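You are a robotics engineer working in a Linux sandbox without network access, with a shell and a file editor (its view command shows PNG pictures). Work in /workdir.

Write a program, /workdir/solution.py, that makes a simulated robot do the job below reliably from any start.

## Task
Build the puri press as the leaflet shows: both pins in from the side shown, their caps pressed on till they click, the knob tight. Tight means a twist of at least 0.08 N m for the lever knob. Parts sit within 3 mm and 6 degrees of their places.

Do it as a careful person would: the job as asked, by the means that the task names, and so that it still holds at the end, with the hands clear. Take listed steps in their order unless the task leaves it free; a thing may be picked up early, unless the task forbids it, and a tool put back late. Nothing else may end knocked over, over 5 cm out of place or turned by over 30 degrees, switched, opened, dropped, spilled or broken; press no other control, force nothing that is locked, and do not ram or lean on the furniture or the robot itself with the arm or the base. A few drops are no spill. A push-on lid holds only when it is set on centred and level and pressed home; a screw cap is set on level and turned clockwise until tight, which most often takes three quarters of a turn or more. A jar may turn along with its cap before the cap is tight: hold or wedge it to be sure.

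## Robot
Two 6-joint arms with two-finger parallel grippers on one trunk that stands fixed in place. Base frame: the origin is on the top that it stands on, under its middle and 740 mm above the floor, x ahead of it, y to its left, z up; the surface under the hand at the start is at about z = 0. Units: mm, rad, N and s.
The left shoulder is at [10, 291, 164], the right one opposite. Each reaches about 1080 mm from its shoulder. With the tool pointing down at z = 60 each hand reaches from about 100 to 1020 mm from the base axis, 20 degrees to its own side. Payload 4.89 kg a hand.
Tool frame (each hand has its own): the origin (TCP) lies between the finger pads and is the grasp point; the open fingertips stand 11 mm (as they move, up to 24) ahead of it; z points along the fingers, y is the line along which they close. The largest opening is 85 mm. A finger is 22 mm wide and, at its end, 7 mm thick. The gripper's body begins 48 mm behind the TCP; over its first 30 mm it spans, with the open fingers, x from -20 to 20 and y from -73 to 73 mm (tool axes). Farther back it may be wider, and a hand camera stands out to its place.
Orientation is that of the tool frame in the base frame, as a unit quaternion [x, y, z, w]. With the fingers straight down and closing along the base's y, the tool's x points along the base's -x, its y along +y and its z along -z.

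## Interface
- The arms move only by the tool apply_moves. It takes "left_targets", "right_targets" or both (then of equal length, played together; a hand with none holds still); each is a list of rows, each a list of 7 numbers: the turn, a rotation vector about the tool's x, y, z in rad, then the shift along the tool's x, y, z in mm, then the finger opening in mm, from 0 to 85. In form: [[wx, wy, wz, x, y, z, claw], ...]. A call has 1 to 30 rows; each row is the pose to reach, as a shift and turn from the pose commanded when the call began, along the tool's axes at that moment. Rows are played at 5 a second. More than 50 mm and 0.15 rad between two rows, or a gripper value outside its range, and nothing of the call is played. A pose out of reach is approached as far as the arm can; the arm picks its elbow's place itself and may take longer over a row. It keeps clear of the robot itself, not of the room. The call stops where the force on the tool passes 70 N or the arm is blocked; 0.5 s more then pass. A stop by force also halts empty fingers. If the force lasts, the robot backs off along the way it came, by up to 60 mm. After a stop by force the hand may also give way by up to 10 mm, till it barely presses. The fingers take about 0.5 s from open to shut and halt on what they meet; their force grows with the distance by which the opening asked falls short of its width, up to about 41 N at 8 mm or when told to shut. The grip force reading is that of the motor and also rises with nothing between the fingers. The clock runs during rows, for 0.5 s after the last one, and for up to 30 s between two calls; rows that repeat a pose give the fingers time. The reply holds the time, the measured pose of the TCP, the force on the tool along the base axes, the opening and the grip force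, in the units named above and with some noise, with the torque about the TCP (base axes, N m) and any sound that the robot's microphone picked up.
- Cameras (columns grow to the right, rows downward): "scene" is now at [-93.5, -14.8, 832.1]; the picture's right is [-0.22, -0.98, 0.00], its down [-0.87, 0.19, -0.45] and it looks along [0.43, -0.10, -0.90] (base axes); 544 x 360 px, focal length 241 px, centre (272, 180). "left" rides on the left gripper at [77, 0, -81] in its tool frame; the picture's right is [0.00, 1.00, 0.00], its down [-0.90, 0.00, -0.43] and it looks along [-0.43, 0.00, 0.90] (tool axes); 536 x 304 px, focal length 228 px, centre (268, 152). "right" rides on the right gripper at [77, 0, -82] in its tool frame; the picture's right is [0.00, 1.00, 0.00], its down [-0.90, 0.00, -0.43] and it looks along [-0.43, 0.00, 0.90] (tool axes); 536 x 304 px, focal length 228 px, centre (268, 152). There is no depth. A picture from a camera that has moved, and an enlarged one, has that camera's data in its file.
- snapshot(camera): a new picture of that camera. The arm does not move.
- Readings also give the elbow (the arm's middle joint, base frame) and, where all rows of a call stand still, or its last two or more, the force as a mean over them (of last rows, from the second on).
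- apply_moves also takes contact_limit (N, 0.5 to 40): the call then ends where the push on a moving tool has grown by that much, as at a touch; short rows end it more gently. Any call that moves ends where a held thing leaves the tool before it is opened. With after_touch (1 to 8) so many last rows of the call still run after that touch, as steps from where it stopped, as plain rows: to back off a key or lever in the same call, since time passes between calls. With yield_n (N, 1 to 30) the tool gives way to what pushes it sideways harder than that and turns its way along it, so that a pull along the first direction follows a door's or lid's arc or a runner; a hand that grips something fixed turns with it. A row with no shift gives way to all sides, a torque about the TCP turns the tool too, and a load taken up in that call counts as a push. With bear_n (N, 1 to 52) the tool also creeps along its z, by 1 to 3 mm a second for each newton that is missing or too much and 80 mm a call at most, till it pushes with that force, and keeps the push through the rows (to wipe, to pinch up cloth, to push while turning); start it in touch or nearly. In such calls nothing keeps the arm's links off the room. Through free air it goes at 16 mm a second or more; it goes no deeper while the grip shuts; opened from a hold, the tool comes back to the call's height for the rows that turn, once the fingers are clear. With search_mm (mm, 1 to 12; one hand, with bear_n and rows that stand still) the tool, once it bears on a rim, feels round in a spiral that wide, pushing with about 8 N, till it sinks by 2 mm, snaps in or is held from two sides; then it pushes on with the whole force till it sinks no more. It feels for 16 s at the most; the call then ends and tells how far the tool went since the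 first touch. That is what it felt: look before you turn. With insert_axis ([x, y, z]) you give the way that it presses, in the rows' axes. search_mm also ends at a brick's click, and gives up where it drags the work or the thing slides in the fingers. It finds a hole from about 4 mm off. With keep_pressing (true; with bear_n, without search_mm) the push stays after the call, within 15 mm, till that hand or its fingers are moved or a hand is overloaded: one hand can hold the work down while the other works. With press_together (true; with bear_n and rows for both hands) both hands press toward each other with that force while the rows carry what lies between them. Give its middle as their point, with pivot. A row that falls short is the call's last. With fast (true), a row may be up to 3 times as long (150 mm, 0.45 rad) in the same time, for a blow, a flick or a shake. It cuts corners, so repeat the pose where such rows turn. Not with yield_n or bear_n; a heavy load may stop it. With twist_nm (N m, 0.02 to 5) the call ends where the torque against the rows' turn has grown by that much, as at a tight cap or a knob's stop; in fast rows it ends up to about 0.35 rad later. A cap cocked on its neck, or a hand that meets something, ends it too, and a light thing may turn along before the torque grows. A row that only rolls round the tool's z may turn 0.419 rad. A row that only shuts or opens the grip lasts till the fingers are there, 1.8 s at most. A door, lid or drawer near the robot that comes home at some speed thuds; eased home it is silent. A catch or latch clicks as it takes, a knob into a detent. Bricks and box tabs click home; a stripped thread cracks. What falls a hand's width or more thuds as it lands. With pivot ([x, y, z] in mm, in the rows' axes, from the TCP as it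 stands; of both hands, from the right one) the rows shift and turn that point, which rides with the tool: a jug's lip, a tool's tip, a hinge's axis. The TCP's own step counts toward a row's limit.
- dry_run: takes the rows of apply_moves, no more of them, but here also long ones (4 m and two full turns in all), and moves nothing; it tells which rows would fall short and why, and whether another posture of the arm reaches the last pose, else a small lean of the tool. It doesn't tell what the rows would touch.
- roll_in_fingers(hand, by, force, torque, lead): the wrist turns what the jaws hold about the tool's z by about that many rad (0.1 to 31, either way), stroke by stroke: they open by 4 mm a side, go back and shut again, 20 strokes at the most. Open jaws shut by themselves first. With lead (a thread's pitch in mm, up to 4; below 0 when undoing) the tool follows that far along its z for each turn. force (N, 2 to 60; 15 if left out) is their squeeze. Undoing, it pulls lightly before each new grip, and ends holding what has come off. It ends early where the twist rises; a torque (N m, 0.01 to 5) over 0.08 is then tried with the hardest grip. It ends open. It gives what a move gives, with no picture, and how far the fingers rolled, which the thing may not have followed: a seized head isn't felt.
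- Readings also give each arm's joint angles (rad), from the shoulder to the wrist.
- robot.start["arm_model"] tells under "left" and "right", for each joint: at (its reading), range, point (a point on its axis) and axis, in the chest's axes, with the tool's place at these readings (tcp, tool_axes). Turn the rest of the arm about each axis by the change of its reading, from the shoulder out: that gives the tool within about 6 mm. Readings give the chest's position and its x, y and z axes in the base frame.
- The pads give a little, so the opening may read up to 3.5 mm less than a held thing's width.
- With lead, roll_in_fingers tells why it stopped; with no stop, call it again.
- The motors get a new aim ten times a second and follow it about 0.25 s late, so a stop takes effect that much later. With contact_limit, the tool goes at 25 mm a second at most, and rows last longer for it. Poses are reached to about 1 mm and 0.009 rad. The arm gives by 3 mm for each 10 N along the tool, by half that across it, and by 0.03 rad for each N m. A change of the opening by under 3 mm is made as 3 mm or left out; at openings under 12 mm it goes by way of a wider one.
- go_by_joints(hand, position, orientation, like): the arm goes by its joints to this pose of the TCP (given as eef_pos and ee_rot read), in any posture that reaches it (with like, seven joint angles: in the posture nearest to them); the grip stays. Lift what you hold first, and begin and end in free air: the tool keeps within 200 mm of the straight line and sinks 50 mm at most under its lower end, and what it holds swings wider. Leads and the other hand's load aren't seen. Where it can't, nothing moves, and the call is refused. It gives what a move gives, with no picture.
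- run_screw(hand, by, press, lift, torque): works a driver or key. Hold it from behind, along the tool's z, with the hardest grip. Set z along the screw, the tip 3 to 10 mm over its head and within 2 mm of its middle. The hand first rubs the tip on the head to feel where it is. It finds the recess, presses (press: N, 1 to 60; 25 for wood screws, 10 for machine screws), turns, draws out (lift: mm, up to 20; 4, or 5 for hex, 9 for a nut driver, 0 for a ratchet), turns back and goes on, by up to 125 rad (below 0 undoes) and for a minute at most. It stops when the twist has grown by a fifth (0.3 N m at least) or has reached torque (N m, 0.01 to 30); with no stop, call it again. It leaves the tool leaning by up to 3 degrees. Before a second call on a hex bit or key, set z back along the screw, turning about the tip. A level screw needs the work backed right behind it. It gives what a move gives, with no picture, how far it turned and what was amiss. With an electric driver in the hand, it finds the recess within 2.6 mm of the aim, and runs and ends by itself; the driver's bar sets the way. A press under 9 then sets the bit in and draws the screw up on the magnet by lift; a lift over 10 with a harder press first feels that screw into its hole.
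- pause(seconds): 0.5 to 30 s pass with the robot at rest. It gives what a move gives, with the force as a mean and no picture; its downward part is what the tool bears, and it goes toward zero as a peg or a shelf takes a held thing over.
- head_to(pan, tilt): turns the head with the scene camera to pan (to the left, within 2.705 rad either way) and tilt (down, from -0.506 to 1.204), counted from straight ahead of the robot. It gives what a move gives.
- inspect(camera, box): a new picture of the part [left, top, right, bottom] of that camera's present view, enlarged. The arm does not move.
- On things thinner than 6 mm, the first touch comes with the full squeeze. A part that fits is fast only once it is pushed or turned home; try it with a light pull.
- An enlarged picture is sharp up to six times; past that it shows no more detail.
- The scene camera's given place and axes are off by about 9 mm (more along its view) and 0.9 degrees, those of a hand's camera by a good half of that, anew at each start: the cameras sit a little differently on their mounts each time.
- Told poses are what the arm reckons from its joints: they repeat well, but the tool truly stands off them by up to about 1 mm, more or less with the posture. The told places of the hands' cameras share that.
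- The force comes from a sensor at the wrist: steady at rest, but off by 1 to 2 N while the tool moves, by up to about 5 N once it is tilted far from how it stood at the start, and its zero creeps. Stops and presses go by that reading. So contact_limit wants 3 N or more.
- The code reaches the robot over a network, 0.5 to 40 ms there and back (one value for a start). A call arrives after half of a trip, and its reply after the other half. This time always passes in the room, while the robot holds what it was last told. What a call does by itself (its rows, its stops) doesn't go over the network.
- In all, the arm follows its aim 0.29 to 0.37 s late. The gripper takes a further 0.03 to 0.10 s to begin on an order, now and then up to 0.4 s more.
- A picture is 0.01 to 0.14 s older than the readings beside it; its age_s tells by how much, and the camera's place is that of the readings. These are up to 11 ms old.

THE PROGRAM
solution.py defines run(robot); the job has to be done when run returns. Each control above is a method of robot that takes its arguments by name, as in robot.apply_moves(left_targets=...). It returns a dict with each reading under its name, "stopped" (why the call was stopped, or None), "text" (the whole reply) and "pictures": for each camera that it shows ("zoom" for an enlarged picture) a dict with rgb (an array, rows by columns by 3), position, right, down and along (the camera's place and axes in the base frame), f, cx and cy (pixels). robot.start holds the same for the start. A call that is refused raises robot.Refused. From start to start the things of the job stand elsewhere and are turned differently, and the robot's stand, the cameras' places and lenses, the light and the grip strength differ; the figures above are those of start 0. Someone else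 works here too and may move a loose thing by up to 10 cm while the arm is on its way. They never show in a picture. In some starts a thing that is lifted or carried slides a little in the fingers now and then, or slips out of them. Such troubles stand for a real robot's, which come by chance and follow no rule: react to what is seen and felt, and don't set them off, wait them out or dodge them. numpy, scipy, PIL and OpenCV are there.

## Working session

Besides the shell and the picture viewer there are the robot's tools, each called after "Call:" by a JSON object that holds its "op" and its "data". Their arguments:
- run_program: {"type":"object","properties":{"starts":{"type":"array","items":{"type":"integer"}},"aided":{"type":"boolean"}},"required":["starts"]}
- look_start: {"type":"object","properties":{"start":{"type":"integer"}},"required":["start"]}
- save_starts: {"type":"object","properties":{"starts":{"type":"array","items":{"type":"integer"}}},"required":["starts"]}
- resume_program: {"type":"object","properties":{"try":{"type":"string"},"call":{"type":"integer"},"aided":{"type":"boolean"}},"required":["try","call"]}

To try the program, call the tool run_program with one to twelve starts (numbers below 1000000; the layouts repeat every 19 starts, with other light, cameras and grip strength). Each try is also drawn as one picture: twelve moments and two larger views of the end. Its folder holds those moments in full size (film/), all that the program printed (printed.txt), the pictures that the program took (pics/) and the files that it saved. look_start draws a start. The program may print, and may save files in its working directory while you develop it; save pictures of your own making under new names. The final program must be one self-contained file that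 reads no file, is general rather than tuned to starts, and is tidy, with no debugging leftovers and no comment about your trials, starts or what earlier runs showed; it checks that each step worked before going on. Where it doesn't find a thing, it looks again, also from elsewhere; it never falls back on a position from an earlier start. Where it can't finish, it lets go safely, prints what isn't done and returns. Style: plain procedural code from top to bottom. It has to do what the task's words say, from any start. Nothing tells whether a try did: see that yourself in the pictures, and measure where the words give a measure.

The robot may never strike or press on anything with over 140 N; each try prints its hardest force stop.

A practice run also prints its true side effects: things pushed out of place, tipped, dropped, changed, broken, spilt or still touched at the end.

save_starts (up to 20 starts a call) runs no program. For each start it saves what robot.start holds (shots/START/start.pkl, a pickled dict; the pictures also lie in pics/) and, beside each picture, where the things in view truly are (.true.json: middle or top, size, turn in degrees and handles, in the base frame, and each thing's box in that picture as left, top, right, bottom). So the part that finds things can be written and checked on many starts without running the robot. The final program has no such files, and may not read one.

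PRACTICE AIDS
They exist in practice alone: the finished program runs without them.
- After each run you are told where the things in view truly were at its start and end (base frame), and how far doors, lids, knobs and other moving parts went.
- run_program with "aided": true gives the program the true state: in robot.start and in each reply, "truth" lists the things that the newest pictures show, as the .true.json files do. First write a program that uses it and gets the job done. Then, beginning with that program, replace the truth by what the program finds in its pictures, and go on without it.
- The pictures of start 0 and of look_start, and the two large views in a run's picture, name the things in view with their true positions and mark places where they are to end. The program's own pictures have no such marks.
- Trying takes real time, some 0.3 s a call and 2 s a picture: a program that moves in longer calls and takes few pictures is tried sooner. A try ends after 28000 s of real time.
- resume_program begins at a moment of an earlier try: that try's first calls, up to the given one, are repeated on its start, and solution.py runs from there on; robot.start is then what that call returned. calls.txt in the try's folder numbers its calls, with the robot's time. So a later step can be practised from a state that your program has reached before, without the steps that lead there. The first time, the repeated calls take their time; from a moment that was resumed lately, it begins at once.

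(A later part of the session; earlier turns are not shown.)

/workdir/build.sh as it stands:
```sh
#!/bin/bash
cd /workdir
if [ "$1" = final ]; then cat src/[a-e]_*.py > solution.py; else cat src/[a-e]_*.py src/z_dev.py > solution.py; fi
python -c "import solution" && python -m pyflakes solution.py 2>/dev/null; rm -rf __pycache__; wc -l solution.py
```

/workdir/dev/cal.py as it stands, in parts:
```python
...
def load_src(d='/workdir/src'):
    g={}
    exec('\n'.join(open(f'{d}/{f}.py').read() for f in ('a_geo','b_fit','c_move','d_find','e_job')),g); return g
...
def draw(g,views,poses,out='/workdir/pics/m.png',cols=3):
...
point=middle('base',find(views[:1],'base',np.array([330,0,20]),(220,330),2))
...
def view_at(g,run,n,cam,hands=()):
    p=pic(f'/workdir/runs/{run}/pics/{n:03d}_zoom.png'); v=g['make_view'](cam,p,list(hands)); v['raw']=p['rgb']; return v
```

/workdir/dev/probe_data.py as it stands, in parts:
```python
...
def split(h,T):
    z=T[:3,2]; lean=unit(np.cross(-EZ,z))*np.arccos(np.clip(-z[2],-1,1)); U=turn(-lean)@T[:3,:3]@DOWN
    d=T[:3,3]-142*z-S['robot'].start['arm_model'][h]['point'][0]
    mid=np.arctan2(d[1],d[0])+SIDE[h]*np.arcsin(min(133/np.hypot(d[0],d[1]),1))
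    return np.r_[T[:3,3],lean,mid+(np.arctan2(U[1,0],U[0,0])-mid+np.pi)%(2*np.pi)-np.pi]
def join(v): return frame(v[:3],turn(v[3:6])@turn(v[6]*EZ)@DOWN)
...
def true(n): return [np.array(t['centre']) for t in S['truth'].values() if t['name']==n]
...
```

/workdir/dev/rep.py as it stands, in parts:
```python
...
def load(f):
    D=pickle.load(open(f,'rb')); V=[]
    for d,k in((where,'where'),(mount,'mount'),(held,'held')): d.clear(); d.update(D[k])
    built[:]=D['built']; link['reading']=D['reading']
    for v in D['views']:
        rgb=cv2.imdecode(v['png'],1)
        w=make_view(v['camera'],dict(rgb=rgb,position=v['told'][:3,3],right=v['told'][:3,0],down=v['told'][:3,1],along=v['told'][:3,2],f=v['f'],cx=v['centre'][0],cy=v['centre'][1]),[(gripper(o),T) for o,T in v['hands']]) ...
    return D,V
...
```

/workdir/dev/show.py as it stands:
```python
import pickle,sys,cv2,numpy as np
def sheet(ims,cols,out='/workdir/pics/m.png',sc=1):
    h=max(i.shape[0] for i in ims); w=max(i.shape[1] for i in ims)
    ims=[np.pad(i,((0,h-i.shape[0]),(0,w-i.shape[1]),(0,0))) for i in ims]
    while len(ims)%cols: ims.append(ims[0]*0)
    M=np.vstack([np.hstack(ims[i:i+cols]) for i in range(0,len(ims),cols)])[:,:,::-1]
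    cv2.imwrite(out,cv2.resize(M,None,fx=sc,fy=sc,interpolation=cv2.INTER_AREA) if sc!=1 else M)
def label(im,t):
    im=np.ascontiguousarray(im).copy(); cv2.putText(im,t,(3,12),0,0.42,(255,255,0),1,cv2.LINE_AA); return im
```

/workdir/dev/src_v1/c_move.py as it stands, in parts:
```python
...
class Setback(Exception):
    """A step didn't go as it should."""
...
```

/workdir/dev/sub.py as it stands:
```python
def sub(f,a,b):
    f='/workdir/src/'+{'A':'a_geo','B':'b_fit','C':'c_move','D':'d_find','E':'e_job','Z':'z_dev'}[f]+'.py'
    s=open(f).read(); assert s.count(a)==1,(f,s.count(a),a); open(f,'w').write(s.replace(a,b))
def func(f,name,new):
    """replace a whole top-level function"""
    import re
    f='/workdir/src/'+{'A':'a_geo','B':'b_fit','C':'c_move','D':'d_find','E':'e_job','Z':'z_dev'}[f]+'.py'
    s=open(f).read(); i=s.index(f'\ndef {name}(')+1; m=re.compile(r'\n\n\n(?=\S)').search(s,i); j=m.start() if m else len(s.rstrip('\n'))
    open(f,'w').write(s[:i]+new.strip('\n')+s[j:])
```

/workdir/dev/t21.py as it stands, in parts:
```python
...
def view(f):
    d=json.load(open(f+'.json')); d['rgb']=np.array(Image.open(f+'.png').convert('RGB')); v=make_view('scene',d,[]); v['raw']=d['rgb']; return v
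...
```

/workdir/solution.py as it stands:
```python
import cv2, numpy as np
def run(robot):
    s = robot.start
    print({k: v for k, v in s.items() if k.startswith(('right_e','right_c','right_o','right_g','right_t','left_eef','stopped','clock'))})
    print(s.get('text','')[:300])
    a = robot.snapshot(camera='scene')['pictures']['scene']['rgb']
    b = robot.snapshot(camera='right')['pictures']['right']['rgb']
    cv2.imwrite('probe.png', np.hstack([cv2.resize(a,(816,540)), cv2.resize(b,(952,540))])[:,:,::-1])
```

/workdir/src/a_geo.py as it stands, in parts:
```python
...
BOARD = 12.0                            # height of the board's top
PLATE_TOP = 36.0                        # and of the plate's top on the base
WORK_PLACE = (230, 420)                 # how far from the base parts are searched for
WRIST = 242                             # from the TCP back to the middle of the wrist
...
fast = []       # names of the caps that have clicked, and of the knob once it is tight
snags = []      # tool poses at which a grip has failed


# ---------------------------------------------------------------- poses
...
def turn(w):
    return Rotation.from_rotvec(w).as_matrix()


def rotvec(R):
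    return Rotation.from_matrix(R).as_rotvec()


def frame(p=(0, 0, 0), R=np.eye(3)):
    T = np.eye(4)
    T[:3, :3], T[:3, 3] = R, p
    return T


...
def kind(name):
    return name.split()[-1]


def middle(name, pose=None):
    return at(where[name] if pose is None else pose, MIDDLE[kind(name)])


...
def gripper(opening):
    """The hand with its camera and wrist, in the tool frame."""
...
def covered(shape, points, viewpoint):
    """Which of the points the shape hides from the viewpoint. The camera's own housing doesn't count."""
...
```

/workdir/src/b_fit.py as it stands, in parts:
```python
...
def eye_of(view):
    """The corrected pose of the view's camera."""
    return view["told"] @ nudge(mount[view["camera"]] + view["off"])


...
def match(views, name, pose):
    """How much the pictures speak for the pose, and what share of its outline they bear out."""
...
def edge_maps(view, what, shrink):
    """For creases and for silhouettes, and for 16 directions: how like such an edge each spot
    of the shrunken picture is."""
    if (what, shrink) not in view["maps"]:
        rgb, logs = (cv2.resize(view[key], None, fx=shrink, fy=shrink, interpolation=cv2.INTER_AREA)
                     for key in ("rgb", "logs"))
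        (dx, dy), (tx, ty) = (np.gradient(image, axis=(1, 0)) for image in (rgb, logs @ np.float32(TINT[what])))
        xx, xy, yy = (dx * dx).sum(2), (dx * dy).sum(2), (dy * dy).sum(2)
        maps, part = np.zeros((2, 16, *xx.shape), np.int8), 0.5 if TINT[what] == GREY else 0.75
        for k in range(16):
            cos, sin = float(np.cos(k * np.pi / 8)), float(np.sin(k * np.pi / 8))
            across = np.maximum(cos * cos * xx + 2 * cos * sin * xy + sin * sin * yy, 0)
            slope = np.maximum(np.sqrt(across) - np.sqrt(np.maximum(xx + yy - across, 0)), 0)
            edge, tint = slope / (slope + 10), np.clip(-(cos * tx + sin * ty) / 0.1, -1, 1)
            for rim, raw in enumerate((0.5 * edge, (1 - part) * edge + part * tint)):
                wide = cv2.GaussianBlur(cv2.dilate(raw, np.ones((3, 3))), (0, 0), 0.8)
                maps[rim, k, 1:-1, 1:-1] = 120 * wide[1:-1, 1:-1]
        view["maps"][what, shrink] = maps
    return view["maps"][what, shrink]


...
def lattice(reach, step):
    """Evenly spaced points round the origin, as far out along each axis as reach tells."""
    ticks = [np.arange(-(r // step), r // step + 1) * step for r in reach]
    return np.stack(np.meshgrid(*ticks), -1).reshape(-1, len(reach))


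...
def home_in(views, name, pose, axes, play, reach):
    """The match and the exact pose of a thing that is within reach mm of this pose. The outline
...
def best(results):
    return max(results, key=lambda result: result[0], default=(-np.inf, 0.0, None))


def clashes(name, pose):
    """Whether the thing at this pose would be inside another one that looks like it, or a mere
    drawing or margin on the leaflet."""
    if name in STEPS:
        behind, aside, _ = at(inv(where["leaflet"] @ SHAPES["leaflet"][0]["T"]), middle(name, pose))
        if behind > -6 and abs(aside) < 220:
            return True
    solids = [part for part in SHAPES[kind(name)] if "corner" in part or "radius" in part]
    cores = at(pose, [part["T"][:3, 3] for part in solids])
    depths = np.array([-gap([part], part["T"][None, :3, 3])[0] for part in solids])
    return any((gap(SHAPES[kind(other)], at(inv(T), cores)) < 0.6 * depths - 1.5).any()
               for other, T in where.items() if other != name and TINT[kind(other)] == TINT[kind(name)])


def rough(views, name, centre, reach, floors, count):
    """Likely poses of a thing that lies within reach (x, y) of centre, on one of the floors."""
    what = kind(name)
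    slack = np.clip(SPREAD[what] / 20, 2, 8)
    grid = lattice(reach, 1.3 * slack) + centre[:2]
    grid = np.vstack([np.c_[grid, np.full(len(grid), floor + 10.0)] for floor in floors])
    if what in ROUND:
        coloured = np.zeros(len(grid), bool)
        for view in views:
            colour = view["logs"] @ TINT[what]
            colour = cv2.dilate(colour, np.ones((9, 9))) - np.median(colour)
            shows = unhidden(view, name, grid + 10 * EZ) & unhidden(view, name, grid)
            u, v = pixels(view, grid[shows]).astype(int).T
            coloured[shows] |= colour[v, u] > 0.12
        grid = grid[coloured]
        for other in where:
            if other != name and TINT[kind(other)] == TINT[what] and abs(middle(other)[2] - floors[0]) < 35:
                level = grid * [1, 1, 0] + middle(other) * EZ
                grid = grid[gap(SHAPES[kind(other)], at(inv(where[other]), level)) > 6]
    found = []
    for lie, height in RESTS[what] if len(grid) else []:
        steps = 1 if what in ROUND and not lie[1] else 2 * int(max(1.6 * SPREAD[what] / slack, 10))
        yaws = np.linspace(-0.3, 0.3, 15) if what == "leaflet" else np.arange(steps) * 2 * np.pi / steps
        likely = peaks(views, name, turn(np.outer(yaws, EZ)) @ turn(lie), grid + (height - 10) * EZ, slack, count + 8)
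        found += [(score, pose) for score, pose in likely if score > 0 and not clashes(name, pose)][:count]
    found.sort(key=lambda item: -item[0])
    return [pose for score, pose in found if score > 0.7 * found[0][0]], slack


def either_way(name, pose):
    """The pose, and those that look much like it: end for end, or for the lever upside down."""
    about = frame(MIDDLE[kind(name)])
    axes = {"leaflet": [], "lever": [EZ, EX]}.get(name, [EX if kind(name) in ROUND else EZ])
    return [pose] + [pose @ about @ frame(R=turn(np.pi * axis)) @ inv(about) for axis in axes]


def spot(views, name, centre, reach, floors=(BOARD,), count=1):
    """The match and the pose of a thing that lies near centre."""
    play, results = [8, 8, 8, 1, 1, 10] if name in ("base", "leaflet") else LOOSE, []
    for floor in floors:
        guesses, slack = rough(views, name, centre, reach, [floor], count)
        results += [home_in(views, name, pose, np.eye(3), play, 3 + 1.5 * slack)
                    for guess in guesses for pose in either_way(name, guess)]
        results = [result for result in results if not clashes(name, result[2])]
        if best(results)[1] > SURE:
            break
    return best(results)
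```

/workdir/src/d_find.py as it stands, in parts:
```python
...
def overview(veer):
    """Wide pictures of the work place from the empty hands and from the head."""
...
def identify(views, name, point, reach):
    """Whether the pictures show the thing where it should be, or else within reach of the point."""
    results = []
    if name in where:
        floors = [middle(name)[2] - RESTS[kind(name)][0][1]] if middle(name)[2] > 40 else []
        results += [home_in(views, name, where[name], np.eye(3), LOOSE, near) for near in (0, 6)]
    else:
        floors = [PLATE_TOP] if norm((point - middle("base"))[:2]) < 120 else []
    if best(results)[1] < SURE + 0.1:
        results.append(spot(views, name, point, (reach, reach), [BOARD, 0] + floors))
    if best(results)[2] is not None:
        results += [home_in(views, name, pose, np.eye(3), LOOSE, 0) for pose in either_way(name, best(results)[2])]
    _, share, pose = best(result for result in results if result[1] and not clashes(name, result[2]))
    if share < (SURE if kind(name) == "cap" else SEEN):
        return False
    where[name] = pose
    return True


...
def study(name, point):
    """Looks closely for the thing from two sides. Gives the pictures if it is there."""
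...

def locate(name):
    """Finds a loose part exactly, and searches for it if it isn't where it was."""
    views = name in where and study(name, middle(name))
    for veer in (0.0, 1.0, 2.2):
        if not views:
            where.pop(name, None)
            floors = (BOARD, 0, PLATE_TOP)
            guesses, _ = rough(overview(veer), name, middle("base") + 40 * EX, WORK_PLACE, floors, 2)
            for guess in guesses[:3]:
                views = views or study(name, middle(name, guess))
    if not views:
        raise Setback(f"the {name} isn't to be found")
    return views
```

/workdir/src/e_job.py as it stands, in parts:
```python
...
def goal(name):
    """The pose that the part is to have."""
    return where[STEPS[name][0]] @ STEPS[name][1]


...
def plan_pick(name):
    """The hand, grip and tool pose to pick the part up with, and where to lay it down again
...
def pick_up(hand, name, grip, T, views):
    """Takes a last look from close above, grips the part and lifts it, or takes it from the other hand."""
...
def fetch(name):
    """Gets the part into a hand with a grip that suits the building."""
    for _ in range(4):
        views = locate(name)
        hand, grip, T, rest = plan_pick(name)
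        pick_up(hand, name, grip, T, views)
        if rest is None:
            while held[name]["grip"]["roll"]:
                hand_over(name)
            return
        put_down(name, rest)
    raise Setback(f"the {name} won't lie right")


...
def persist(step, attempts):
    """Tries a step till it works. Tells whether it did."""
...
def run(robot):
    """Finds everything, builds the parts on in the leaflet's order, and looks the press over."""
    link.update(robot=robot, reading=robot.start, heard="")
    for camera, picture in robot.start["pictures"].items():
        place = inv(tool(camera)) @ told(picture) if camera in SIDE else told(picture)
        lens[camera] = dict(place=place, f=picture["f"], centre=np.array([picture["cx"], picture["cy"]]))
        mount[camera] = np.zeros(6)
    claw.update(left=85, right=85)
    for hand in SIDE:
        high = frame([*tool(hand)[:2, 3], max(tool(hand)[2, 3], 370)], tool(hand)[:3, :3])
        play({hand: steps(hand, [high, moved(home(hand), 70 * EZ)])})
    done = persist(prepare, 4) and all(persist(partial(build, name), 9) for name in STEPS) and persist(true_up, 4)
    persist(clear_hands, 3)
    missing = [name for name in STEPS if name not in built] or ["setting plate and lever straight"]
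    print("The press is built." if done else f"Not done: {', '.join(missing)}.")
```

View /workdir/pics/m.png

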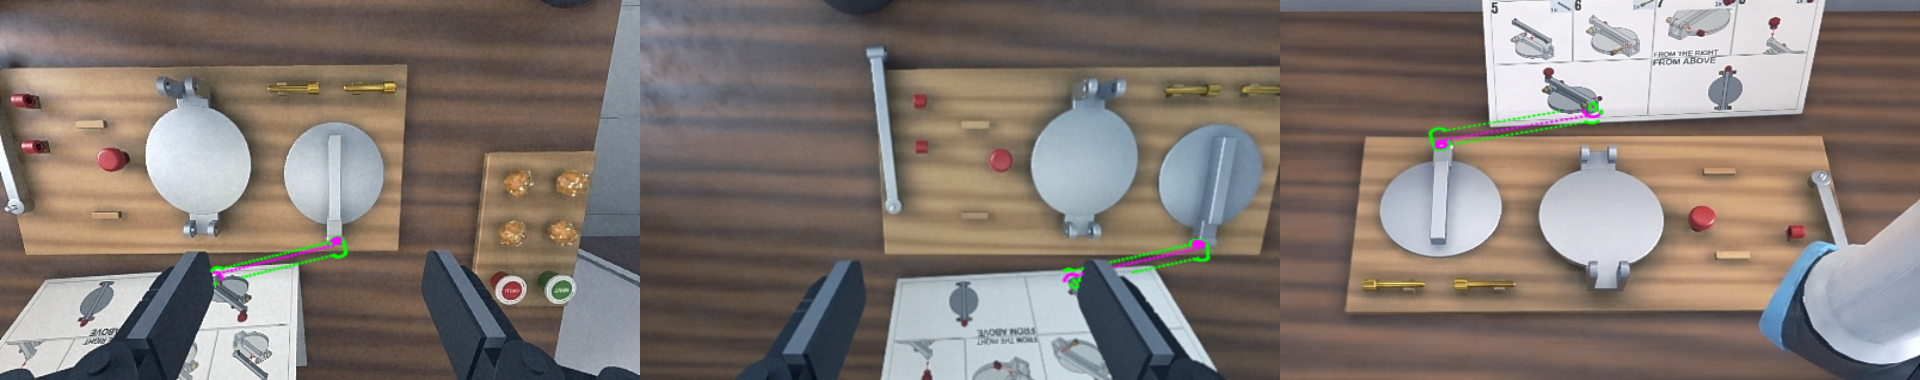

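```bash
cd /workdir/dev && python - <<'E'
from sub import *
sub('B','''        view["maps"][what, shrink] = maps
''','''        if "blank" in view:
            maps[..., cv2.resize(view["blank"], xx.shape[::-1], interpolation=cv2.INTER_AREA) > 0] = 0
        view["maps"][what, shrink] = maps
''')
sub('B','''def rough(views, name, centre, reach, floors, count):
    """Likely poses of a thing that lies within reach (x, y) of centre, on one of the floors."""
    what = kind(name)
''','''def without_leaflet(view):
    """The view with the leaflet blanked for sweeps, since its drawings and margins look like parts."""
    v, u = np.indices(view["rgb"].shape[:2]).reshape(2, -1)
    rays = np.c_[(np.c_[u, v] - view["centre"]) / view["f"], np.ones(len(u))]
    C = inv(where["leaflet"]) @ eye_of(view)
    blank = covered(SHAPES["leaflet"], at(C, 1500 * rays), C[:3, 3]).reshape(view["rgb"].shape[:2])
    return dict(view, maps={}, blank=cv2.dilate(255 * blank.astype(np.uint8), np.ones((11, 11))))


def rough(views, name, centre, reach, floors, count):
    """Likely poses of a thing that lies within reach (x, y) of centre, on one of the floors."""
    what = kind(name)
    if what in ("plate", "lever"):
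        views = [without_leaflet(view) for view in views]
''')
E
cat > t6b.py <<'E'
exec(open('/workdir/dev/rep.py').read())
import re
for f in sorted(glob.glob('/workdir/runs/04[124]*/s000.pkl')+glob.glob('/workdir/runs/035*/s000.pkl'))[int(sys.argv[1])::2]:
    log=open(f[:-8]+'log.txt').read()
    D,V=load(f); out=f[14:29]
    for name in ('lever','plate'):
        m=re.search(r'<identify %s True \[([^\]]*)\]'%name,log); true=np.array(m.group(1).split(),float)
        if '310007' in f and name=='lever': true=np.array([292,-384,20.])
        guesses,slack=rough(V,name,middle('base')+40*EX,WORK_PLACE,[BOARD],2)
        out+=f" {name} {true.round()} "+''.join('T' if norm((middle(name,p)-true)[:2])<25 else 'f' for p in guesses)
    print(out,flush=True)
E
export OMP_NUM_THREADS=1 OPENBLAS_NUM_THREADS=1; (python t6b.py 0 > a.txt & python t6b.py 1 > b.txt; wait); cat a.txt b.txt
```

```text
035_start2014/s lever [ 343. -206.   28.] TTTTff plate [391. 147.  19.] T
035_start2016/s lever [ 198. -144.   20.] TTTTTfTf plate [254. 244.  20.] TT
035_start2018/s lever [ 292. -156.   29.] TTTT plate [334. 217.  19.] Tf
035_start2024/s lever [ 241. -155.   28.] TTTTf plate [254. 195.  19.] T
035_start2026/s lever [ 342. -104.   28.] TTTTf plate [356. 246.  19.] TT
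035_start2032/s lever [ 292. -154.   28.] TTTT plate [305. 197.  19.] T
041_start5000/s lever [ 292. -384.   20.] fTTTffTf plate [356.  96.  19.] T
041_start5002/s lever [ 299. -193.   27.] TTTTTf plate [376. 176.  18.] T
041_start5004/s lever [ 278. -150.   28.] TTTT plate [305. 194.  19.] T
041_start5006/s lever [ 291. -155.   27.] TTTTf plate [305. 196.  19.] Tf
041_start5008/s lever [ 242. -105.   29.] TTTTf plate [255. 244.  20.] TT
041_start5010/s lever [ 242. -106.   28.] TTTTff plate [256. 244.  20.] TT
042_start70012/ lever [ 313. -197.   27.] TTTT plate [355. 146.  18.] T
042_start70014/ lever [ 290. -156.   28.] TTTTT plate [304. 194.  20.] T
042_start70016/ lever [ 292. -155.   27.] TTTT plate [306. 196.  18.] TT
042_start70018/ lever [ 291. -385.   19.] TTfTfTff plate [355.  96.  18.] T
042_start70020/ lever [ 301. -193.   26.] TTTTTf plate [378. 176.  18.] T
042_start70022/ lever [ 279. -148.   27.] TTTT plate [305. 196.  19.] T
044_start310006 lever [ 198. -144.   18.] TTTTTfff plate [254. 246.  19.] TT
044_start310008 lever [ 292. -156.   24.] TTTTf plate [335. 219.  18.] TT
035_start2015/s lever [ 291. -156.   29.] TTTTf plate [305. 194.  19.] T
035_start2017/s lever [ 292. -385.   19.] TTfTffTf plate [356.  96.  19.] TT
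035_start2023/s lever [ 292. -154.   28.] TTTTf plate [305. 196.  20.] Tf
035_start2025/s lever [ 242. -104.   27.] TTTTff plate [256. 247.  18.] T
035_start2031/s lever [ 342. -155.   28.] TTTT plate [356. 196.  19.] T
035_start2036/s lever [ 290. -384.   20.] TTTTffff plate [354.  96.  19.] T
041_start5001/s lever [ 293. -155.   27.] TTTTTT plate [336. 221.  19.] Tf
041_start5003/s lever [ 242. -206.   29.] TTTTf plate [249. 130.  20.] T
041_start5005/s lever [ 361. -161.   28.] TTTTTTT plate [377. 187.  19.] TT
041_start5007/s lever [ 241. -154.   28.] TTTTf plate [255. 197.  19.] TT
041_start5009/s lever [ 342. -104.   28.] TTTTfff plate [356. 246.  19.] T
041_start5011/s lever [ 343. -105.   28.] TTTTff plate [364. 268.  20.] T
042_start70013/ lever [ 342. -156.   29.] TTTT plate [357. 194.  19.] TT
042_start70015/ lever [ 342. -206.   28.] TTTTfff plate [388. 147.  19.] T
042_start70017/ lever [ 198. -144.   20.] TTTTTfff plate [254. 244.  20.] TT
042_start70019/ lever [ 291. -155.   28.] TTTT plate [333. 218.  19.] TT
042_start70021/ lever [ 241. -205.   28.] TTTTf plate [248. 131.  19.] T
042_start70023/ lever [ 362. -160.   27.] TTTTTff plate [379. 189.  19.] TT
044_start310007 lever [ 292. -384.   20.] fTfTffTf plate [356.  95.  20.] T
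```

```bash
cd /workdir/dev && python - <<'E'
from sub import *
sub('A','''PLATE_TOP = 36.0                        # and of the plate's top on the base
''','''ON_PRESS = (36.0, 58.0)                 # and of the plate's top and its bar's, once on the base
''')
sub('D','''    results = []
    if name in where:
        floors = [middle(name)[2] - RESTS[kind(name)][0][1]] if middle(name)[2] > 40 else []
        results += [home_in(views, name, where[name], np.eye(3), LOOSE, near) for near in (0, 6)]
    else:
        floors = [PLATE_TOP] if norm((point - middle("base"))[:2]) < 120 else []
    if best(results)[1] < SURE + 0.1:
        results.append(spot(views, name, point, (reach, reach), [BOARD, 0] + floors))
''','''    results = [home_in(views, name, where[name], np.eye(3), LOOSE, near) for near in (0, 6) if name in where]
    if best(results)[1] < SURE + 0.1:
        floors = [BOARD, 0] + ([point[2] - RESTS[kind(name)][0][1]] if point[2] > 40 else [])
        floors += ON_PRESS if norm((point - middle("base"))[:2]) < 120 else ()
        results.append(spot(views, name, point, (reach, reach), floors))
''')
func('D','locate','''
def locate(name):
    """Finds a loose part exactly, and searches for it if it isn't where it was."""
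    views = name in where and study(name, middle(name))
    for veer in (0.0, 1.0, 2.2):
        if not views:
            where.pop(name, None)
            floors, tried = (BOARD, 0, *ON_PRESS), []
            for guess in rough(overview(veer), name, middle("base") + 40 * EX, WORK_PLACE, floors, 2)[0]:
                if not views and len(tried) < 3 and all(norm(middle(name, guess) - point) > 20 for point in tried):
                    tried.append(middle(name, guess))
                    views = study(name, tried[-1])
    if not views:
        raise Setback(f"the {name} isn't to be found")
    return views
''')
E
cat > t7b.py <<'E'
from cal import *
import pickle,time
g=load_src(); globals().update(g)
run='043_start310006'
W,M=pickle.load(open('c6.pkl','rb')); where.update(W); mount.update(M)
for n in ('plate','far pin','far cap'): where[n]=goal(n); built.append(n)
place=frame([77,0,-81.5],np.array([[0,1,0],[-0.9035,0,-0.4286],[-0.4286,0,0.9035]]).T)
def vw(n,c):
    v=view_at(g,run,n,c)
    if c!='scene': v['hands']=[(gripper(85),v['told']@inv(place))]
    return v
for trio in ((346,352,355),(319,327,330)):
    V=[vw(n,c) for n,c in zip(trio,('left','right','scene'))]
    t=time.time(); G=rough(V,'lever',middle('base')+40*EX,WORK_PLACE,(BOARD,0,*ON_PRESS),2)[0]
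    print([middle('lever',p).round() for p in G],time.time()-t)
for c in ('left',):
  S=[vw(335,c),vw(339,c)]
  for known in (0,1):
    where.pop('lever',None)
    if known: where['lever']=goal('lever')
    t=time.time(); r=identify(S,'lever',middle('lever') if known else middle('lever',G[0]),25)
    print(c,known,r,time.time()-t); 
    if r: print(middle('lever'),rotvec(where['lever'][:3,:3]),[match([v],'lever',where['lever'])[1] for v in S])
draw(g,S,{n:where[n] for n in ('lever',) if n in where},cols=2)
E
OMP_NUM_THREADS=1 python t7b.py
```

```text
[array([241.,  43.,  70.]), array([256.,  43.,  14.]), array([354., 156.,  49.]), array([347., 156.,  71.]), array([234.,  66.,  72.]), array([377., 156.,  12.]), array([354., 156.,  48.]), array([249.,  73.,  48.])] 17.787024974822998
[array([ 98., 231.,  12.]), array([143., 194.,  14.]), array([158., 216.,  48.]), array([143., 231.,  12.]), array([151., 164.,  14.]), array([151., 201.,  70.]), array([151., 201.,  71.]), array([143., 231.,  25.])] 16.253761768341064
left 0 True 9.000718355178833
[116.85 218.71  14.05] [ 0.07 -0.09 -1.55] [np.float64(0.4267050926594003), 0.0]
left 1 True 24.58696746826172
[242.81  50.26  63.03] [-0.    0.03  0.02] [np.float64(0.3445581255306783), np.float64(0.5109949594907841)]
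```

```bash
cd /workdir/dev && cat > t8b.py <<'E'
exec(open('t7b.py').read().split('for trio')[0])
S=[vw(335,'left'),vw(339,'left')]
# true pose by hand: eye on the left lug
T=goal('lever')@frame([3,8,15],turn([0,0.075,-0.045]))
ev,sh,p=home_in(S,'lever',T,np.eye(3),LOOSE,0); print('true',ev,sh,middle('lever',p),rotvec(p[:3,:3]),clashes('lever',p),[match([v],'lever',p)[1] for v in S])
for near in (0,6,12):
    ev,sh,q=home_in(S,'lever',goal('lever'),np.eye(3),LOOSE,near); print(near,ev,sh,middle('lever',q),rotvec(q[:3,:3]))
for fl in (53,58):
    G,sl=rough(S,'lever',middle('lever',p),(25,25),[fl],1)
    for x in G:
        ev,sh,q=home_in(S,'lever',x,np.eye(3),LOOSE,3+1.5*sl); print(fl,middle('lever',x),rotvec(x[:3,:3]),'->',round(ev),round(sh,2),middle('lever',q),rotvec(q[:3,:3]))
draw(g,S,{'lever':p},cols=2); a=cv2.imread('/workdir/pics/m.png')
q=home_in(S,'lever',goal('lever'),np.eye(3),LOOSE,6)[2]
draw(g,S,{'lever':q},cols=2); cv2.imwrite('/workdir/pics/m.png',np.vstack([a,cv2.imread('/workdir/pics/m.png')]))
E
OMP_NUM_THREADS=1 python t8b.py
```

```text
true 2.9354976644707786 0.35541604735142207 [243.67  54.59  74.41] [ 0.01  0.09 -0.04] False [np.float64(0.3658805682822898), np.float64(0.2822323992994002)]
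0 45.17380737113613 0.4473573434722761 [242.44  51.4   64.96] [0.05 0.03 0.01]
6 68.88697688889543 0.5090923253785115 [243.22  50.68  62.61] [0.01 0.03 0.01]
12 68.88697688889543 0.5090923253785115 [243.22  50.68  62.61] [0.01 0.03 0.01]
53 [243.67  39.51  67.  ] [-3.14  0.15 -0.  ] -> 62 0.52 [243.11  50.57  62.42] [ 3.13  0.03 -0.04]
53 [221.05  31.97  65.  ] [-1.57 -0.15  0.15] -> -15 0.31 [235.81  44.97  54.42] [-1.64 -0.04  0.02]
53 [221.05  31.97  65.  ] [1.57 0.15 0.15] -> -65 0.21 [235.92  39.93  61.83] [1.56 0.11 0.11]
53 [221.05  31.97  66.  ] [-0.   -0.   -2.95] -> -61 0.23 [236.69  44.11  58.41] [-0.01  0.08 -3.06]
58 [221.05  31.97  72.  ] [-0.31  3.13 -0.  ] -> -14 0.32 [236.23  47.22  58.69] [-0.09  3.12 -0.06]
58 [221.05  31.97  70.  ] [-1.57 -0.15  0.15] -> -21 0.3 [236.19  46.39  55.82] [-1.59 -0.02  0.03]
58 [221.05  31.97  70.  ] [1.57 0.15 0.15] -> -61 0.21 [236.63  42.43  57.53] [1.58 0.09 0.09]
58 [221.05  31.97  71.  ] [-0.   -0.   -2.95] -> -64 0.22 [236.32  43.88  57.94] [-0.    0.05 -3.06]
```

View /workdir/pics/m.png

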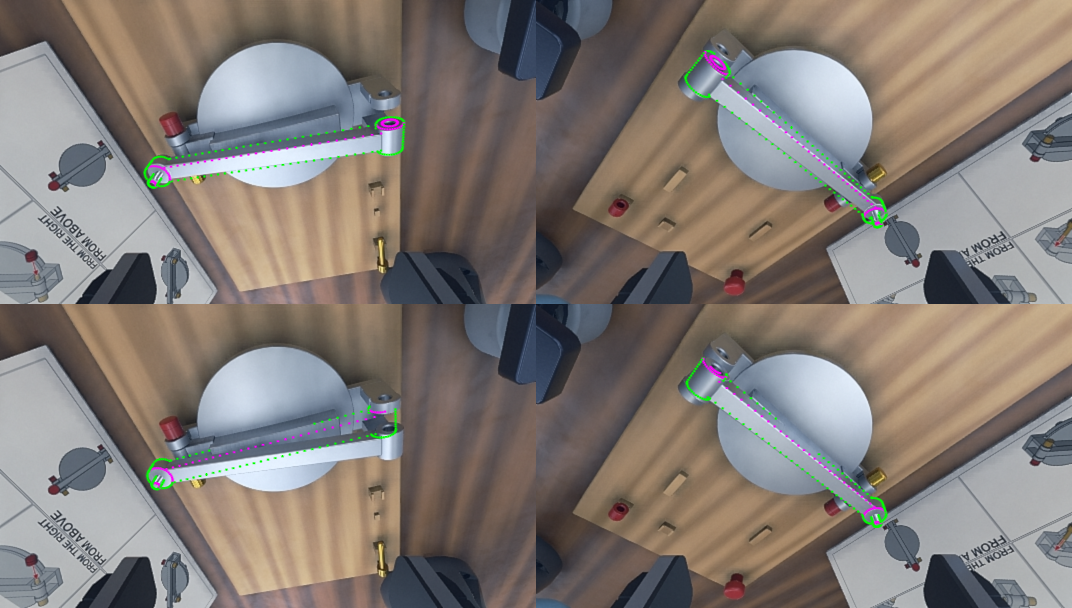

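```bash
cd /workdir/dev && cat > t9b.py <<'E'
exec(open('t7b.py').read().split('for trio')[0])
S=[vw(335,'left'),vw(339,'left')]
q=home_in(S,'lever',goal('lever'),np.eye(3),LOOSE,6)[2]
about=frame(MIDDLE['lever']); R=[]
for roll in (-0.35,0,0.35):
  for pitch in (-0.12,0,0.12):
    t=time.time(); ev,sh,p=home_in(S,'lever',q@about@frame(R=turn([roll,pitch,0]))@inv(about),np.eye(3),LOOSE,14); R.append((ev,sh,p))
    print(roll,pitch,round(ev),round(sh,2),middle('lever',p),rotvec(p[:3,:3]),round(time.time()-t,1))
draw(g,S,{'lever':best(R)[2]},cols=2)
E
OMP_NUM_THREADS=1 python t9b.py
```

```text
-0.35 -0.12 -3 0.34 [244.4   59.23  51.9 ] [-0.27 -0.08 -0.09] 0.3
-0.35 0 2 0.35 [242.1   61.54  62.62] [-0.26  0.03 -0.1 ] 0.3
-0.35 0.12 44 0.43 [244.47  53.95  73.04] [-0.2   0.15 -0.02] 0.3
0 -0.12 -5 0.34 [244.62  59.93  52.67] [-0.01 -0.09 -0.08] 0.3
0 0 41 0.43 [242.79  62.61  62.87] [ 0.01  0.02 -0.1 ] 0.3
0 0.12 204 0.72 [244.26  54.94  72.09] [ 0.    0.13 -0.03] 0.3
0.35 -0.12 -21 0.31 [242.98  59.42  55.27] [ 0.3  -0.11 -0.05] 0.3
0.35 0 -39 0.27 [241.63  62.5   65.95] [ 0.33  0.01 -0.11] 0.3
0.35 0.12 23 0.39 [244.06  55.83  71.67] [ 0.27  0.13 -0.05] 0.3
```

View /workdir/pics/m.png

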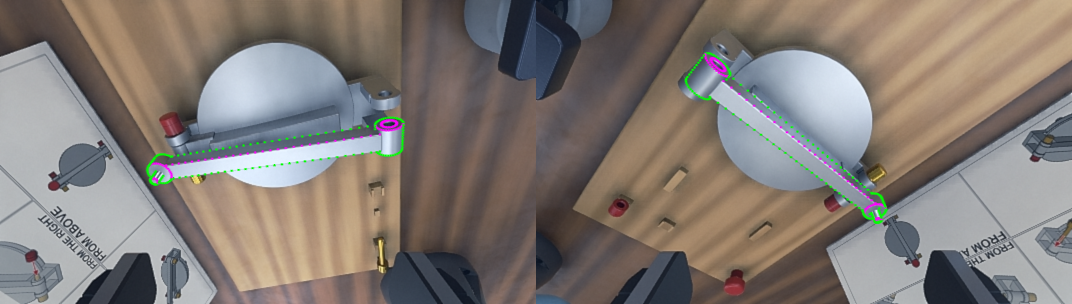

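```bash
cd /workdir/dev && python - <<'E'
from sub import *
sub('D','''    if best(results)[2] is not None:
        results += [home_in(views, name, pose, np.eye(3), LOOSE, 0) for pose in either_way(name, best(results)[2])]
''','''    if 0 < best(results)[1] < SURE and kind(name) not in ROUND:
        results += [home_in(views, name, pose, np.eye(3), LOOSE, 14) for pose in tilted(name, best(results)[2])]
    if best(results)[2] is not None:
        results += [home_in(views, name, pose, np.eye(3), LOOSE, 0) for pose in either_way(name, best(results)[2])]
''')
sub('B','''def spot(views''','''def tilted(name, pose):
    """Poses round this one for a thing that may lean on another."""
    about = frame(MIDDLE[kind(name)])
    return [pose @ about @ frame(R=turn(w * [2, 1, 0])) @ inv(about) for w in lattice((2, 2, 0), 1) * 0.1]


def spot(views''')
sub('A','''snags = []      # tool poses at which a grip has failed
''','''snags = []      # tool poses at which a grip has failed
doubts = []     # places from which the present part couldn't be picked up, once for each try
''')
sub('B','''    """Whether the thing at this pose would be inside another one that looks like it, or a mere
    drawing or margin on the leaflet."""
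    if name in STEPS:
        behind, aside, _ = at(inv(where["leaflet"] @ SHAPES["leaflet"][0]["T"]), middle(name, pose))
        if behind > -6 and abs(aside) < 220:
            return True
''','''    """Whether the thing at this pose would be inside another one that looks like it, or a mere
    drawing on the leaflet, or where it has been tried for in vain."""
    if name in STEPS:
        point = middle(name, pose)
        behind, aside, _ = at(inv(where["leaflet"] @ SHAPES["leaflet"][0]["T"]), point)
        if (behind > -6 and abs(aside) < 220) or sum(norm(point - place) < 25 for place in doubts) >= 3:
            return True
''')
sub('D','''    if not views:
        raise Setback(f"the {name} isn't to be found")''','''    if not views:
        doubts.clear()
        raise Setback(f"the {name} isn't to be found")''')
sub('E','''        hand, grip, T, rest = plan_pick(name)
        pick_up(hand, name, grip, T, views)
''','''        place = middle(name)
        try:
            hand, grip, T, rest = plan_pick(name)
            pick_up(hand, name, grip, T, views)
        except Setback:
            doubts.append(place)
            raise
        doubts.clear()
''')
sub('E','persist(partial(build, name), 9)','persist(partial(build, name), 10)')
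E
OMP_NUM_THREADS=1 python t7b.py; cd ..; ./build.sh; grep -n PLATE_TOP solution.py; python -m pyflakes solution.py | head
```

```text
[array([241.,  43.,  70.]), array([256.,  43.,  14.]), array([354., 156.,  49.]), array([347., 156.,  71.]), array([234.,  66.,  72.]), array([377., 156.,  12.]), array([354., 156.,  48.]), array([249.,  73.,  48.])] 16.617350816726685
[array([ 98., 231.,  12.]), array([143., 194.,  14.]), array([158., 216.,  48.]), array([143., 231.,  12.]), array([151., 164.,  14.]), array([151., 201.,  70.]), array([151., 201.,  71.]), array([143., 231.,  25.])] 16.706976652145386
left 0 True 15.312085628509521
[108.46 231.99  -4.21] [-0.16  0.21 -1.57] [np.float64(0.5641093817106546), 0.0]
left 1 True 32.25439739227295
[244.2   54.93  72.13] [ 0.    0.13 -0.03] [np.float64(0.6995071771619171), np.float64(0.7058592831849912)]
1707 solution.py
python3.13: No module named pyflakes
```

```bash
cd /workdir/dev && python - <<'E'
from sub import *
sub('D','''        results += [home_in(views, name, pose, np.eye(3), LOOSE, 14) for pose in tilted(name, best(results)[2])]
''','''        leaning = best(home_in(views, name, pose, np.eye(3), LOOSE, 14) for pose in tilted(name, best(results)[2]))
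        results += [leaning] if leaning[1] > SURE else []
''')
E
cat resume.py; cd ..; ./build.sh; grep -v dry runs/043_start310006/calls.txt | awk '$1>262 && $1<300' | tr '\n' ';'
```

```text
"""resume.py RUN DUMP bodyfile : dev solution that starts with the state of a dump and runs body()"""
import sys,pickle,base64,glob,subprocess,numpy as np
run,dump,body=sys.argv[1:4]
D=pickle.load(open(f'/workdir/runs/{run}/s{int(dump):03d}.pkl','rb'))
st=pickle.load(open(f"/workdir/shots/{run.split('start')[1]}/start.pkl",'rb'))
for p in st['pictures'].values(): p.pop('rgb')
st.pop('truth',None)
S=dict(where=D['where'],mount=D['mount'],held=D['held'],built=D['built'],start=st)
src=''.join(open(f).read() for f in sorted(glob.glob('/workdir/src/[a-e]_*.py')))+open('/workdir/src/z_dev.py').read()
src+=f'''
import base64
_S=_pickle.loads(base64.b64decode({base64.b64encode(pickle.dumps(S))!r}))
def run(robot):
    st=_S['start']; link.update(robot=robot, reading=st, heard="")
    for camera, picture in st["pictures"].items():
        place = inv(tool(camera)) @ told(picture) if camera in SIDE else told(picture)
        lens[camera] = dict(place=place, f=picture["f"], centre=np.array([picture["cx"], picture["cy"]]))
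    robot.start["arm_model"]=st["arm_model"]
    where.update(_S['where']); mount.update(_S['mount']); held.update(_S['held']); built[:]=_S['built']; fast[:]=[n for n in built if kind(n)=='cap']
    link['reading']=robot.pause(seconds=0.5)
    lens["scene"]["place"] = told(robot.snapshot(camera="scene")["pictures"]["scene"])
    for h in SIDE: claw[h]=0 if loads(h) else round(min(opening(h),85))
    link["free spot"]=middle("base")*[1,1,0]+[25,195,BOARD]
    try: body()
    except Exception:
        import traceback; _log(traceback.format_exc()); raise
    _log('end')
'''+open(body).read()
open('/workdir/solution.py','w').write(src)
1708 solution.py
263 424.1 s apply_moves;264 424.1 s inspect;265 424.1 s inspect;266 427.4 s apply_moves;267 427.5 s inspect;268 427.5 s inspect;269 429.3 s apply_moves;270 430.3 s apply_moves;271 434.7 s apply_moves;272 436.1 s apply_moves;273 437.8 s apply_moves;274 437.9 s inspect;275 438.0 s inspect;277 443.8 s apply_moves;279 447.8 s apply_moves;283 451.0 s apply_moves;284 451.0 s inspect;286 453.9 s apply_moves;287 455.5 s apply_moves;290 458.7 s apply_moves;291 458.7 s inspect;293 461.9 s apply_moves;294 461.9 s inspect;297 487.9 s apply_moves;298 487.9 s inspect;
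```

Call:
{"op": "run_program", "data": {"starts": [310006,310007,310008,310011,310005,310010], "aided": true}}

```text
start 310006: the program ran to its end; ended at 1168 s after 747 calls; force stops 0; side effects: none; picture: runs/046_start310006/film.png
truly, at the start (base frame, mm): press plate middle [269.0, 245.0, 25.0], turned -90.0 degrees; press lever middle [200.0, -143.0, 25.0], turned -87.0 degrees; hinge pin middle [137.0, 189.0, 26.0], turned -85.0 degrees; lever knob middle [347.0, -211.0, 28.0], turned -108.0 degrees; pin cap middle [149.0, -183.0, 28.0], turned 0.0 degrees; pin cap middle [209.0, -183.0, 28.0], turned 0.0 degrees; puri press leaflet middle [510.0, 134.0, 133.0], turned -90.0 degrees; red chutney pot middle [428.0, 521.0, 26.0], turned -90.0 degrees; egg pakoda middle [344.0, 521.0, 25.0], turned -60.0 degrees; green chutney pot middle [428.0, 599.0, 26.0], turned -90.0 degrees; egg pakoda middle [268.0, 521.0, 25.0], turned 160.0 degrees; platter middle [350.0, 560.0, 6.0], turned -90.0 degrees; egg pakoda middle [344.0, 599.0, 25.0], turned -130.0 degrees
truly, at the end (base frame, mm): press plate middle [244.0, 49.0, 45.0], turned -88.0 degrees; press lever middle [242.0, 49.0, 71.0], turned -88.0 degrees; hinge pin middle [138.0, 49.0, 65.0], turned 2.0 degrees; hinge pin middle [324.0, 54.0, 42.0], turned -179.0 degrees; lever knob middle [343.0, 52.0, 90.0], turned -83.0 degrees; pin cap middle [139.0, 16.0, 65.0], turned 2.0 degrees; pin cap middle [325.0, 21.0, 42.0], turned -179.0 degrees; red chutney pot middle [428.0, 521.0, 26.0], turned -90.0 degrees; green chutney pot middle [428.0, 599.0, 26.0], turned -90.0 degrees; egg pakoda middle [344.0, 599.0, 25.0], turned -130.0 degrees; egg pakoda middle [344.0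, 521.0, 25.0], turned -60.0 degrees; platter middle [350.0, 560.0, 6.0], turned -90.0 degrees
Setback: the fingers didn't get down to the lever.
Setback: the lever slipped out of the fingers.
Setback: the lever doesn't sit right.
Setback: the lever sat askew.
The press is built.

start 310007: the program ran to its end; ended at 876 s after 532 calls; force stops 0; side effects: none; picture: runs/046_start310007/film.png
truly, at the start (base frame, mm): press plate middle [369.0, 95.0, 25.0], turned -90.0 degrees; press lever middle [292.0, -384.0, 25.0], turned -86.0 degrees; hinge pin middle [237.0, 143.0, 26.0], turned -85.0 degrees; hinge pin middle [237.0, 39.0, 26.0], turned -85.0 degrees; lever knob middle [327.0, -220.0, 28.0], turned 169.0 degrees; puri press leaflet middle [603.0, -168.0, 133.0], turned -87.0 degrees; red chutney pot middle [528.0, 371.0, 26.0], turned -90.0 degrees; egg pakoda middle [444.0, 371.0, 25.0], turned -60.0 degrees; egg pakoda middle [368.0, 371.0, 25.0], turned 160.0 degrees; platter middle [450.0, 410.0, 6.0], turned -90.0 degrees; green chutney pot middle [528.0, 449.0, 26.0], turned -90.0 degrees; press base middle [332.0, -100.0, 45.0], turned -90.0 degrees; egg pakoda middle [444.0, 449.0, 25.0], turned -130.0 degrees; small bamboo board middle [340.0, -100.0, 13.0], turned -90.0 degrees
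truly, at the end (base frame, mm): press plate middle [346.0, -101.0, 45.0], turned -90.0 degrees; press lever middle [341.0, -101.0, 71.0], turned -90.0 degrees; hinge pin middle [238.0, -98.0, 66.0], turned 0.0 degrees; hinge pin middle [425.0, -99.0, 42.0], turned 0.0 degrees; lever knob middle [443.0, -101.0, 90.0], turned 172.0 degrees; pin cap middle [238.0, -131.0, 66.0], turned 0.0 degrees; pin cap middle [425.0, -132.0, 42.0], turned 0.0 degrees; green chutney pot middle [528.0, 449.0, 26.0], turned -90.0 degrees; egg pakoda middle [444.0, 449.0, 25.0], turned -130.0 degrees; egg pakoda middle [368.0, 449.0, 25.0], turned 90.0 degrees; platter middle [450.0, 410.0, 6.0], turned -90.0 degrees; red chutney pot middle [528.0, 371.0, 26.0], turned -90.0 degrees; egg pakoda middle [444.0, 371.0, 25.0], turned -60.0 degrees; egg pakoda middle [368.0, 371.0, 25.0], turned 160.0 degrees
Setback: the plate slipped out of the fingers.
Setback: the near pin caught on its way in.
The press is built.

start 310008: the program ran to its end; ended at 771 s after 461 calls; force stops 0; side effects: none; picture: runs/046_start310008/film.png
truly, at the start (base frame, mm): press plate middle [330.0, 231.0, 25.0], turned 16.0 degrees; press lever middle [293.0, -155.0, 33.0], turned -90.0 degrees; hinge pin middle [187.0, 243.0, 26.0], turned -85.0 degrees; hinge pin middle [187.0, 139.0, 26.0], turned -85.0 degrees; lever knob middle [386.0, -202.0, 28.0], turned 78.0 degrees; pin cap middle [199.0, -233.0, 28.0], turned 0.0 degrees; pin cap middle [259.0, -233.0, 28.0], turned 0.0 degrees; puri press leaflet middle [557.0, -13.0, 133.0], turned -87.0 degrees; press base middle [282.0, 0.0, 45.0], turned -90.0 degrees; red chutney pot middle [478.0, 471.0, 26.0],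 turned -90.0 degrees; small bamboo board middle [290.0, 0.0, 13.0], turned -90.0 degrees; egg pakoda middle [394.0, 471.0, 25.0], turned -60.0 degrees
truly, at the end (base frame, mm): press plate middle [296.0, -1.0, 45.0], turned -90.0 degrees; press lever middle [291.0, -1.0, 71.0], turned -90.0 degrees; hinge pin middle [188.0, 2.0, 66.0], turned 0.0 degrees; lever knob middle [392.0, -1.0, 90.0], turned 111.0 degrees; pin cap middle [375.0, -32.0, 42.0], turned 0.0 degrees; pin cap middle [188.0, -31.0, 66.0], turned -1.0 degrees; green chutney pot middle [478.0, 549.0, 26.0], turned -90.0 degrees; red chutney pot middle [478.0, 471.0, 26.0], turned -90.0 degrees; egg pakoda middle [394.0, 549.0, 25.0], turned -130.0 degrees; egg pakoda middle [394.0, 471.0, 25.0], turned -60.0 degrees; platter middle [400.0, 510.0, 6.0], turned -90.0 degrees
The press is built.

start 310011: the program ran to its end; ended at 918 s after 576 calls; force stops 0; side effects: none; picture: runs/046_start310011/film.png
truly, at the start (base frame, mm): press plate middle [319.0, 195.0, 25.0], turned -90.0 degrees; press lever middle [280.0, -149.0, 33.0], turned -90.0 degrees; hinge pin middle [187.0, 243.0, 26.0], turned -85.0 degrees; hinge pin middle [187.0, 139.0, 26.0], turned -85.0 degrees; lever knob middle [303.0, -277.0, 28.0], turned 57.0 degrees; pin cap middle [199.0, -233.0, 28.0], turned 0.0 degrees; pin cap middle [259.0, -233.0, 28.0], turned 0.0 degrees; puri press leaflet middle [557.0, -46.0, 133.0], turned -90.0 degrees; press base middle [282.0, 0.0, 45.0], turned -90.0 degrees; red chutney pot middle [478.0, 471.0, 26.0], turned -90.0 degrees; small bamboo board middle [290.0, 0.0, 13.0], turned -90.0 degrees
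truly, at the end (base frame, mm): press plate middle [296.0, -2.0, 45.0], turned -91.0 degrees; press lever middle [293.0, -2.0, 71.0], turned -90.0 degrees; hinge pin middle [189.0, 2.0, 65.0], turned 180.0 degrees; hinge pin middle [375.0, 0.0, 42.0], turned -149.0 degrees; lever knob middle [394.0, -2.0, 90.0], turned 100.0 degrees; pin cap middle [375.0, -33.0, 42.0], turned 0.0 degrees; pin cap middle [189.0, -31.0, 66.0], turned 179.0 degrees; green chutney pot middle [478.0, 549.0, 26.0], turned -90.0 degrees; red chutney pot middle [478.0, 471.0, 26.0], turned -90.0 degrees; egg pakoda middle [394.0, 549.0, 25.0], turned -130.0 degrees; egg pakoda middle [394.0, 471.0, 25.0], turned -60.0 degrees; platter middle [400.0, 510.0, 6.0], turned -90.0 degrees
Setback: the lever caught on its way in.
Setback: the knob slipped out of the fingers.
Setback: the lever sat askew.
The press is built.

start 310005: the program ran to its end; ended at 942 s after 599 calls; force stops 0; side effects: none; picture: runs/046_start310005/film.png
truly, at the start (base frame, mm): press plate middle [319.0, 195.0, 25.0], turned -90.0 degrees; press lever middle [293.0, -155.0, 33.0], turned -90.0 degrees; hinge pin middle [187.0, 243.0, 26.0], turned -85.0 degrees; hinge pin middle [187.0, 139.0, 26.0], turned -85.0 degrees; lever knob middle [409.0, -251.0, 28.0], turned 141.0 degrees; puri press leaflet middle [558.0, -2.0, 133.0], turned -89.0 degrees; press base middle [282.0, 0.0, 45.0], turned -90.0 degrees
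truly, at the end (base frame, mm): press plate middle [293.0, -1.0, 45.0], turned -97.0 degrees; press lever middle [290.0, 0.0, 71.0], turned -97.0 degrees; hinge pin middle [187.0, 15.0, 65.0], turned -8.0 degrees; hinge pin middle [372.0, -8.0, 42.0], turned -8.0 degrees; lever knob middle [391.0, -11.0, 90.0], turned 159.0 degrees; pin cap middle [183.0, -18.0, 65.0], turned -8.0 degrees; pin cap middle [368.0, -41.0, 42.0], turned -7.0 degrees; green chutney pot middle [478.0, 549.0, 26.0], turned -90.0 degrees; red chutney pot middle [478.0, 471.0, 26.0], turned -90.0 degrees; egg pakoda middle [394.0, 549.0, 25.0], turned -130.0 degrees; egg pakoda middle [394.0, 471.0, 25.0], turned -60.0 degrees; platter middle [400.0, 510.0, 6.0], turned -90.0 degrees
Setback: the plate isn't where it was.
Setback: the plate slipped out of the fingers.
Setback: the lever sat askew.
The press is built.

start 310010: the program ran to its end; ended at 1021 s after 692 calls; force stops 0; side effects: none; picture: runs/046_start310010/film.png
truly, at the start (base frame, mm): press plate middle [250.0, 145.0, 25.0], turned -8.0 degrees; press lever middle [243.0, -205.0, 33.0], turned -90.0 degrees; hinge pin middle [137.0, 193.0, 26.0], turned -85.0 degrees; hinge pin middle [137.0, 89.0, 26.0], turned -85.0 degrees; lever knob middle [262.0, -330.0, 28.0], turned 12.0 degrees; puri press leaflet middle [513.0, -59.0, 133.0], turned -90.0 degrees
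truly, at the end (base frame, mm): press plate middle [245.0, -54.0, 45.0], turned -90.0 degrees; press lever middle [241.0, -54.0, 71.0], turned -90.0 degrees; hinge pin middle [324.0, -51.0, 42.0], turned -179.0 degrees; hinge pin middle [138.0, -51.0, 65.0], turned -180.0 degrees; lever knob middle [342.0, -54.0, 90.0], turned 148.0 degrees; pin cap middle [324.0, -84.0, 42.0], turned 0.0 degrees; pin cap middle [138.0, -85.0, 66.0], turned -180.0 degrees; green chutney pot middle [428.0, 499.0, 26.0], turned -90.0 degrees; red chutney pot middle [428.0, 421.0, 26.0], turned -90.0 degrees; platter middle [350.0, 460.0, 6.0], turned -90.0 degrees; egg pakoda middle [344.0, 421.0, 25.0], turned -60.0 degrees
Setback: the far cap doesn't sit right.
Setback: the knob isn't where it was.
Setback: the lever sat askew.
The press is built.
```

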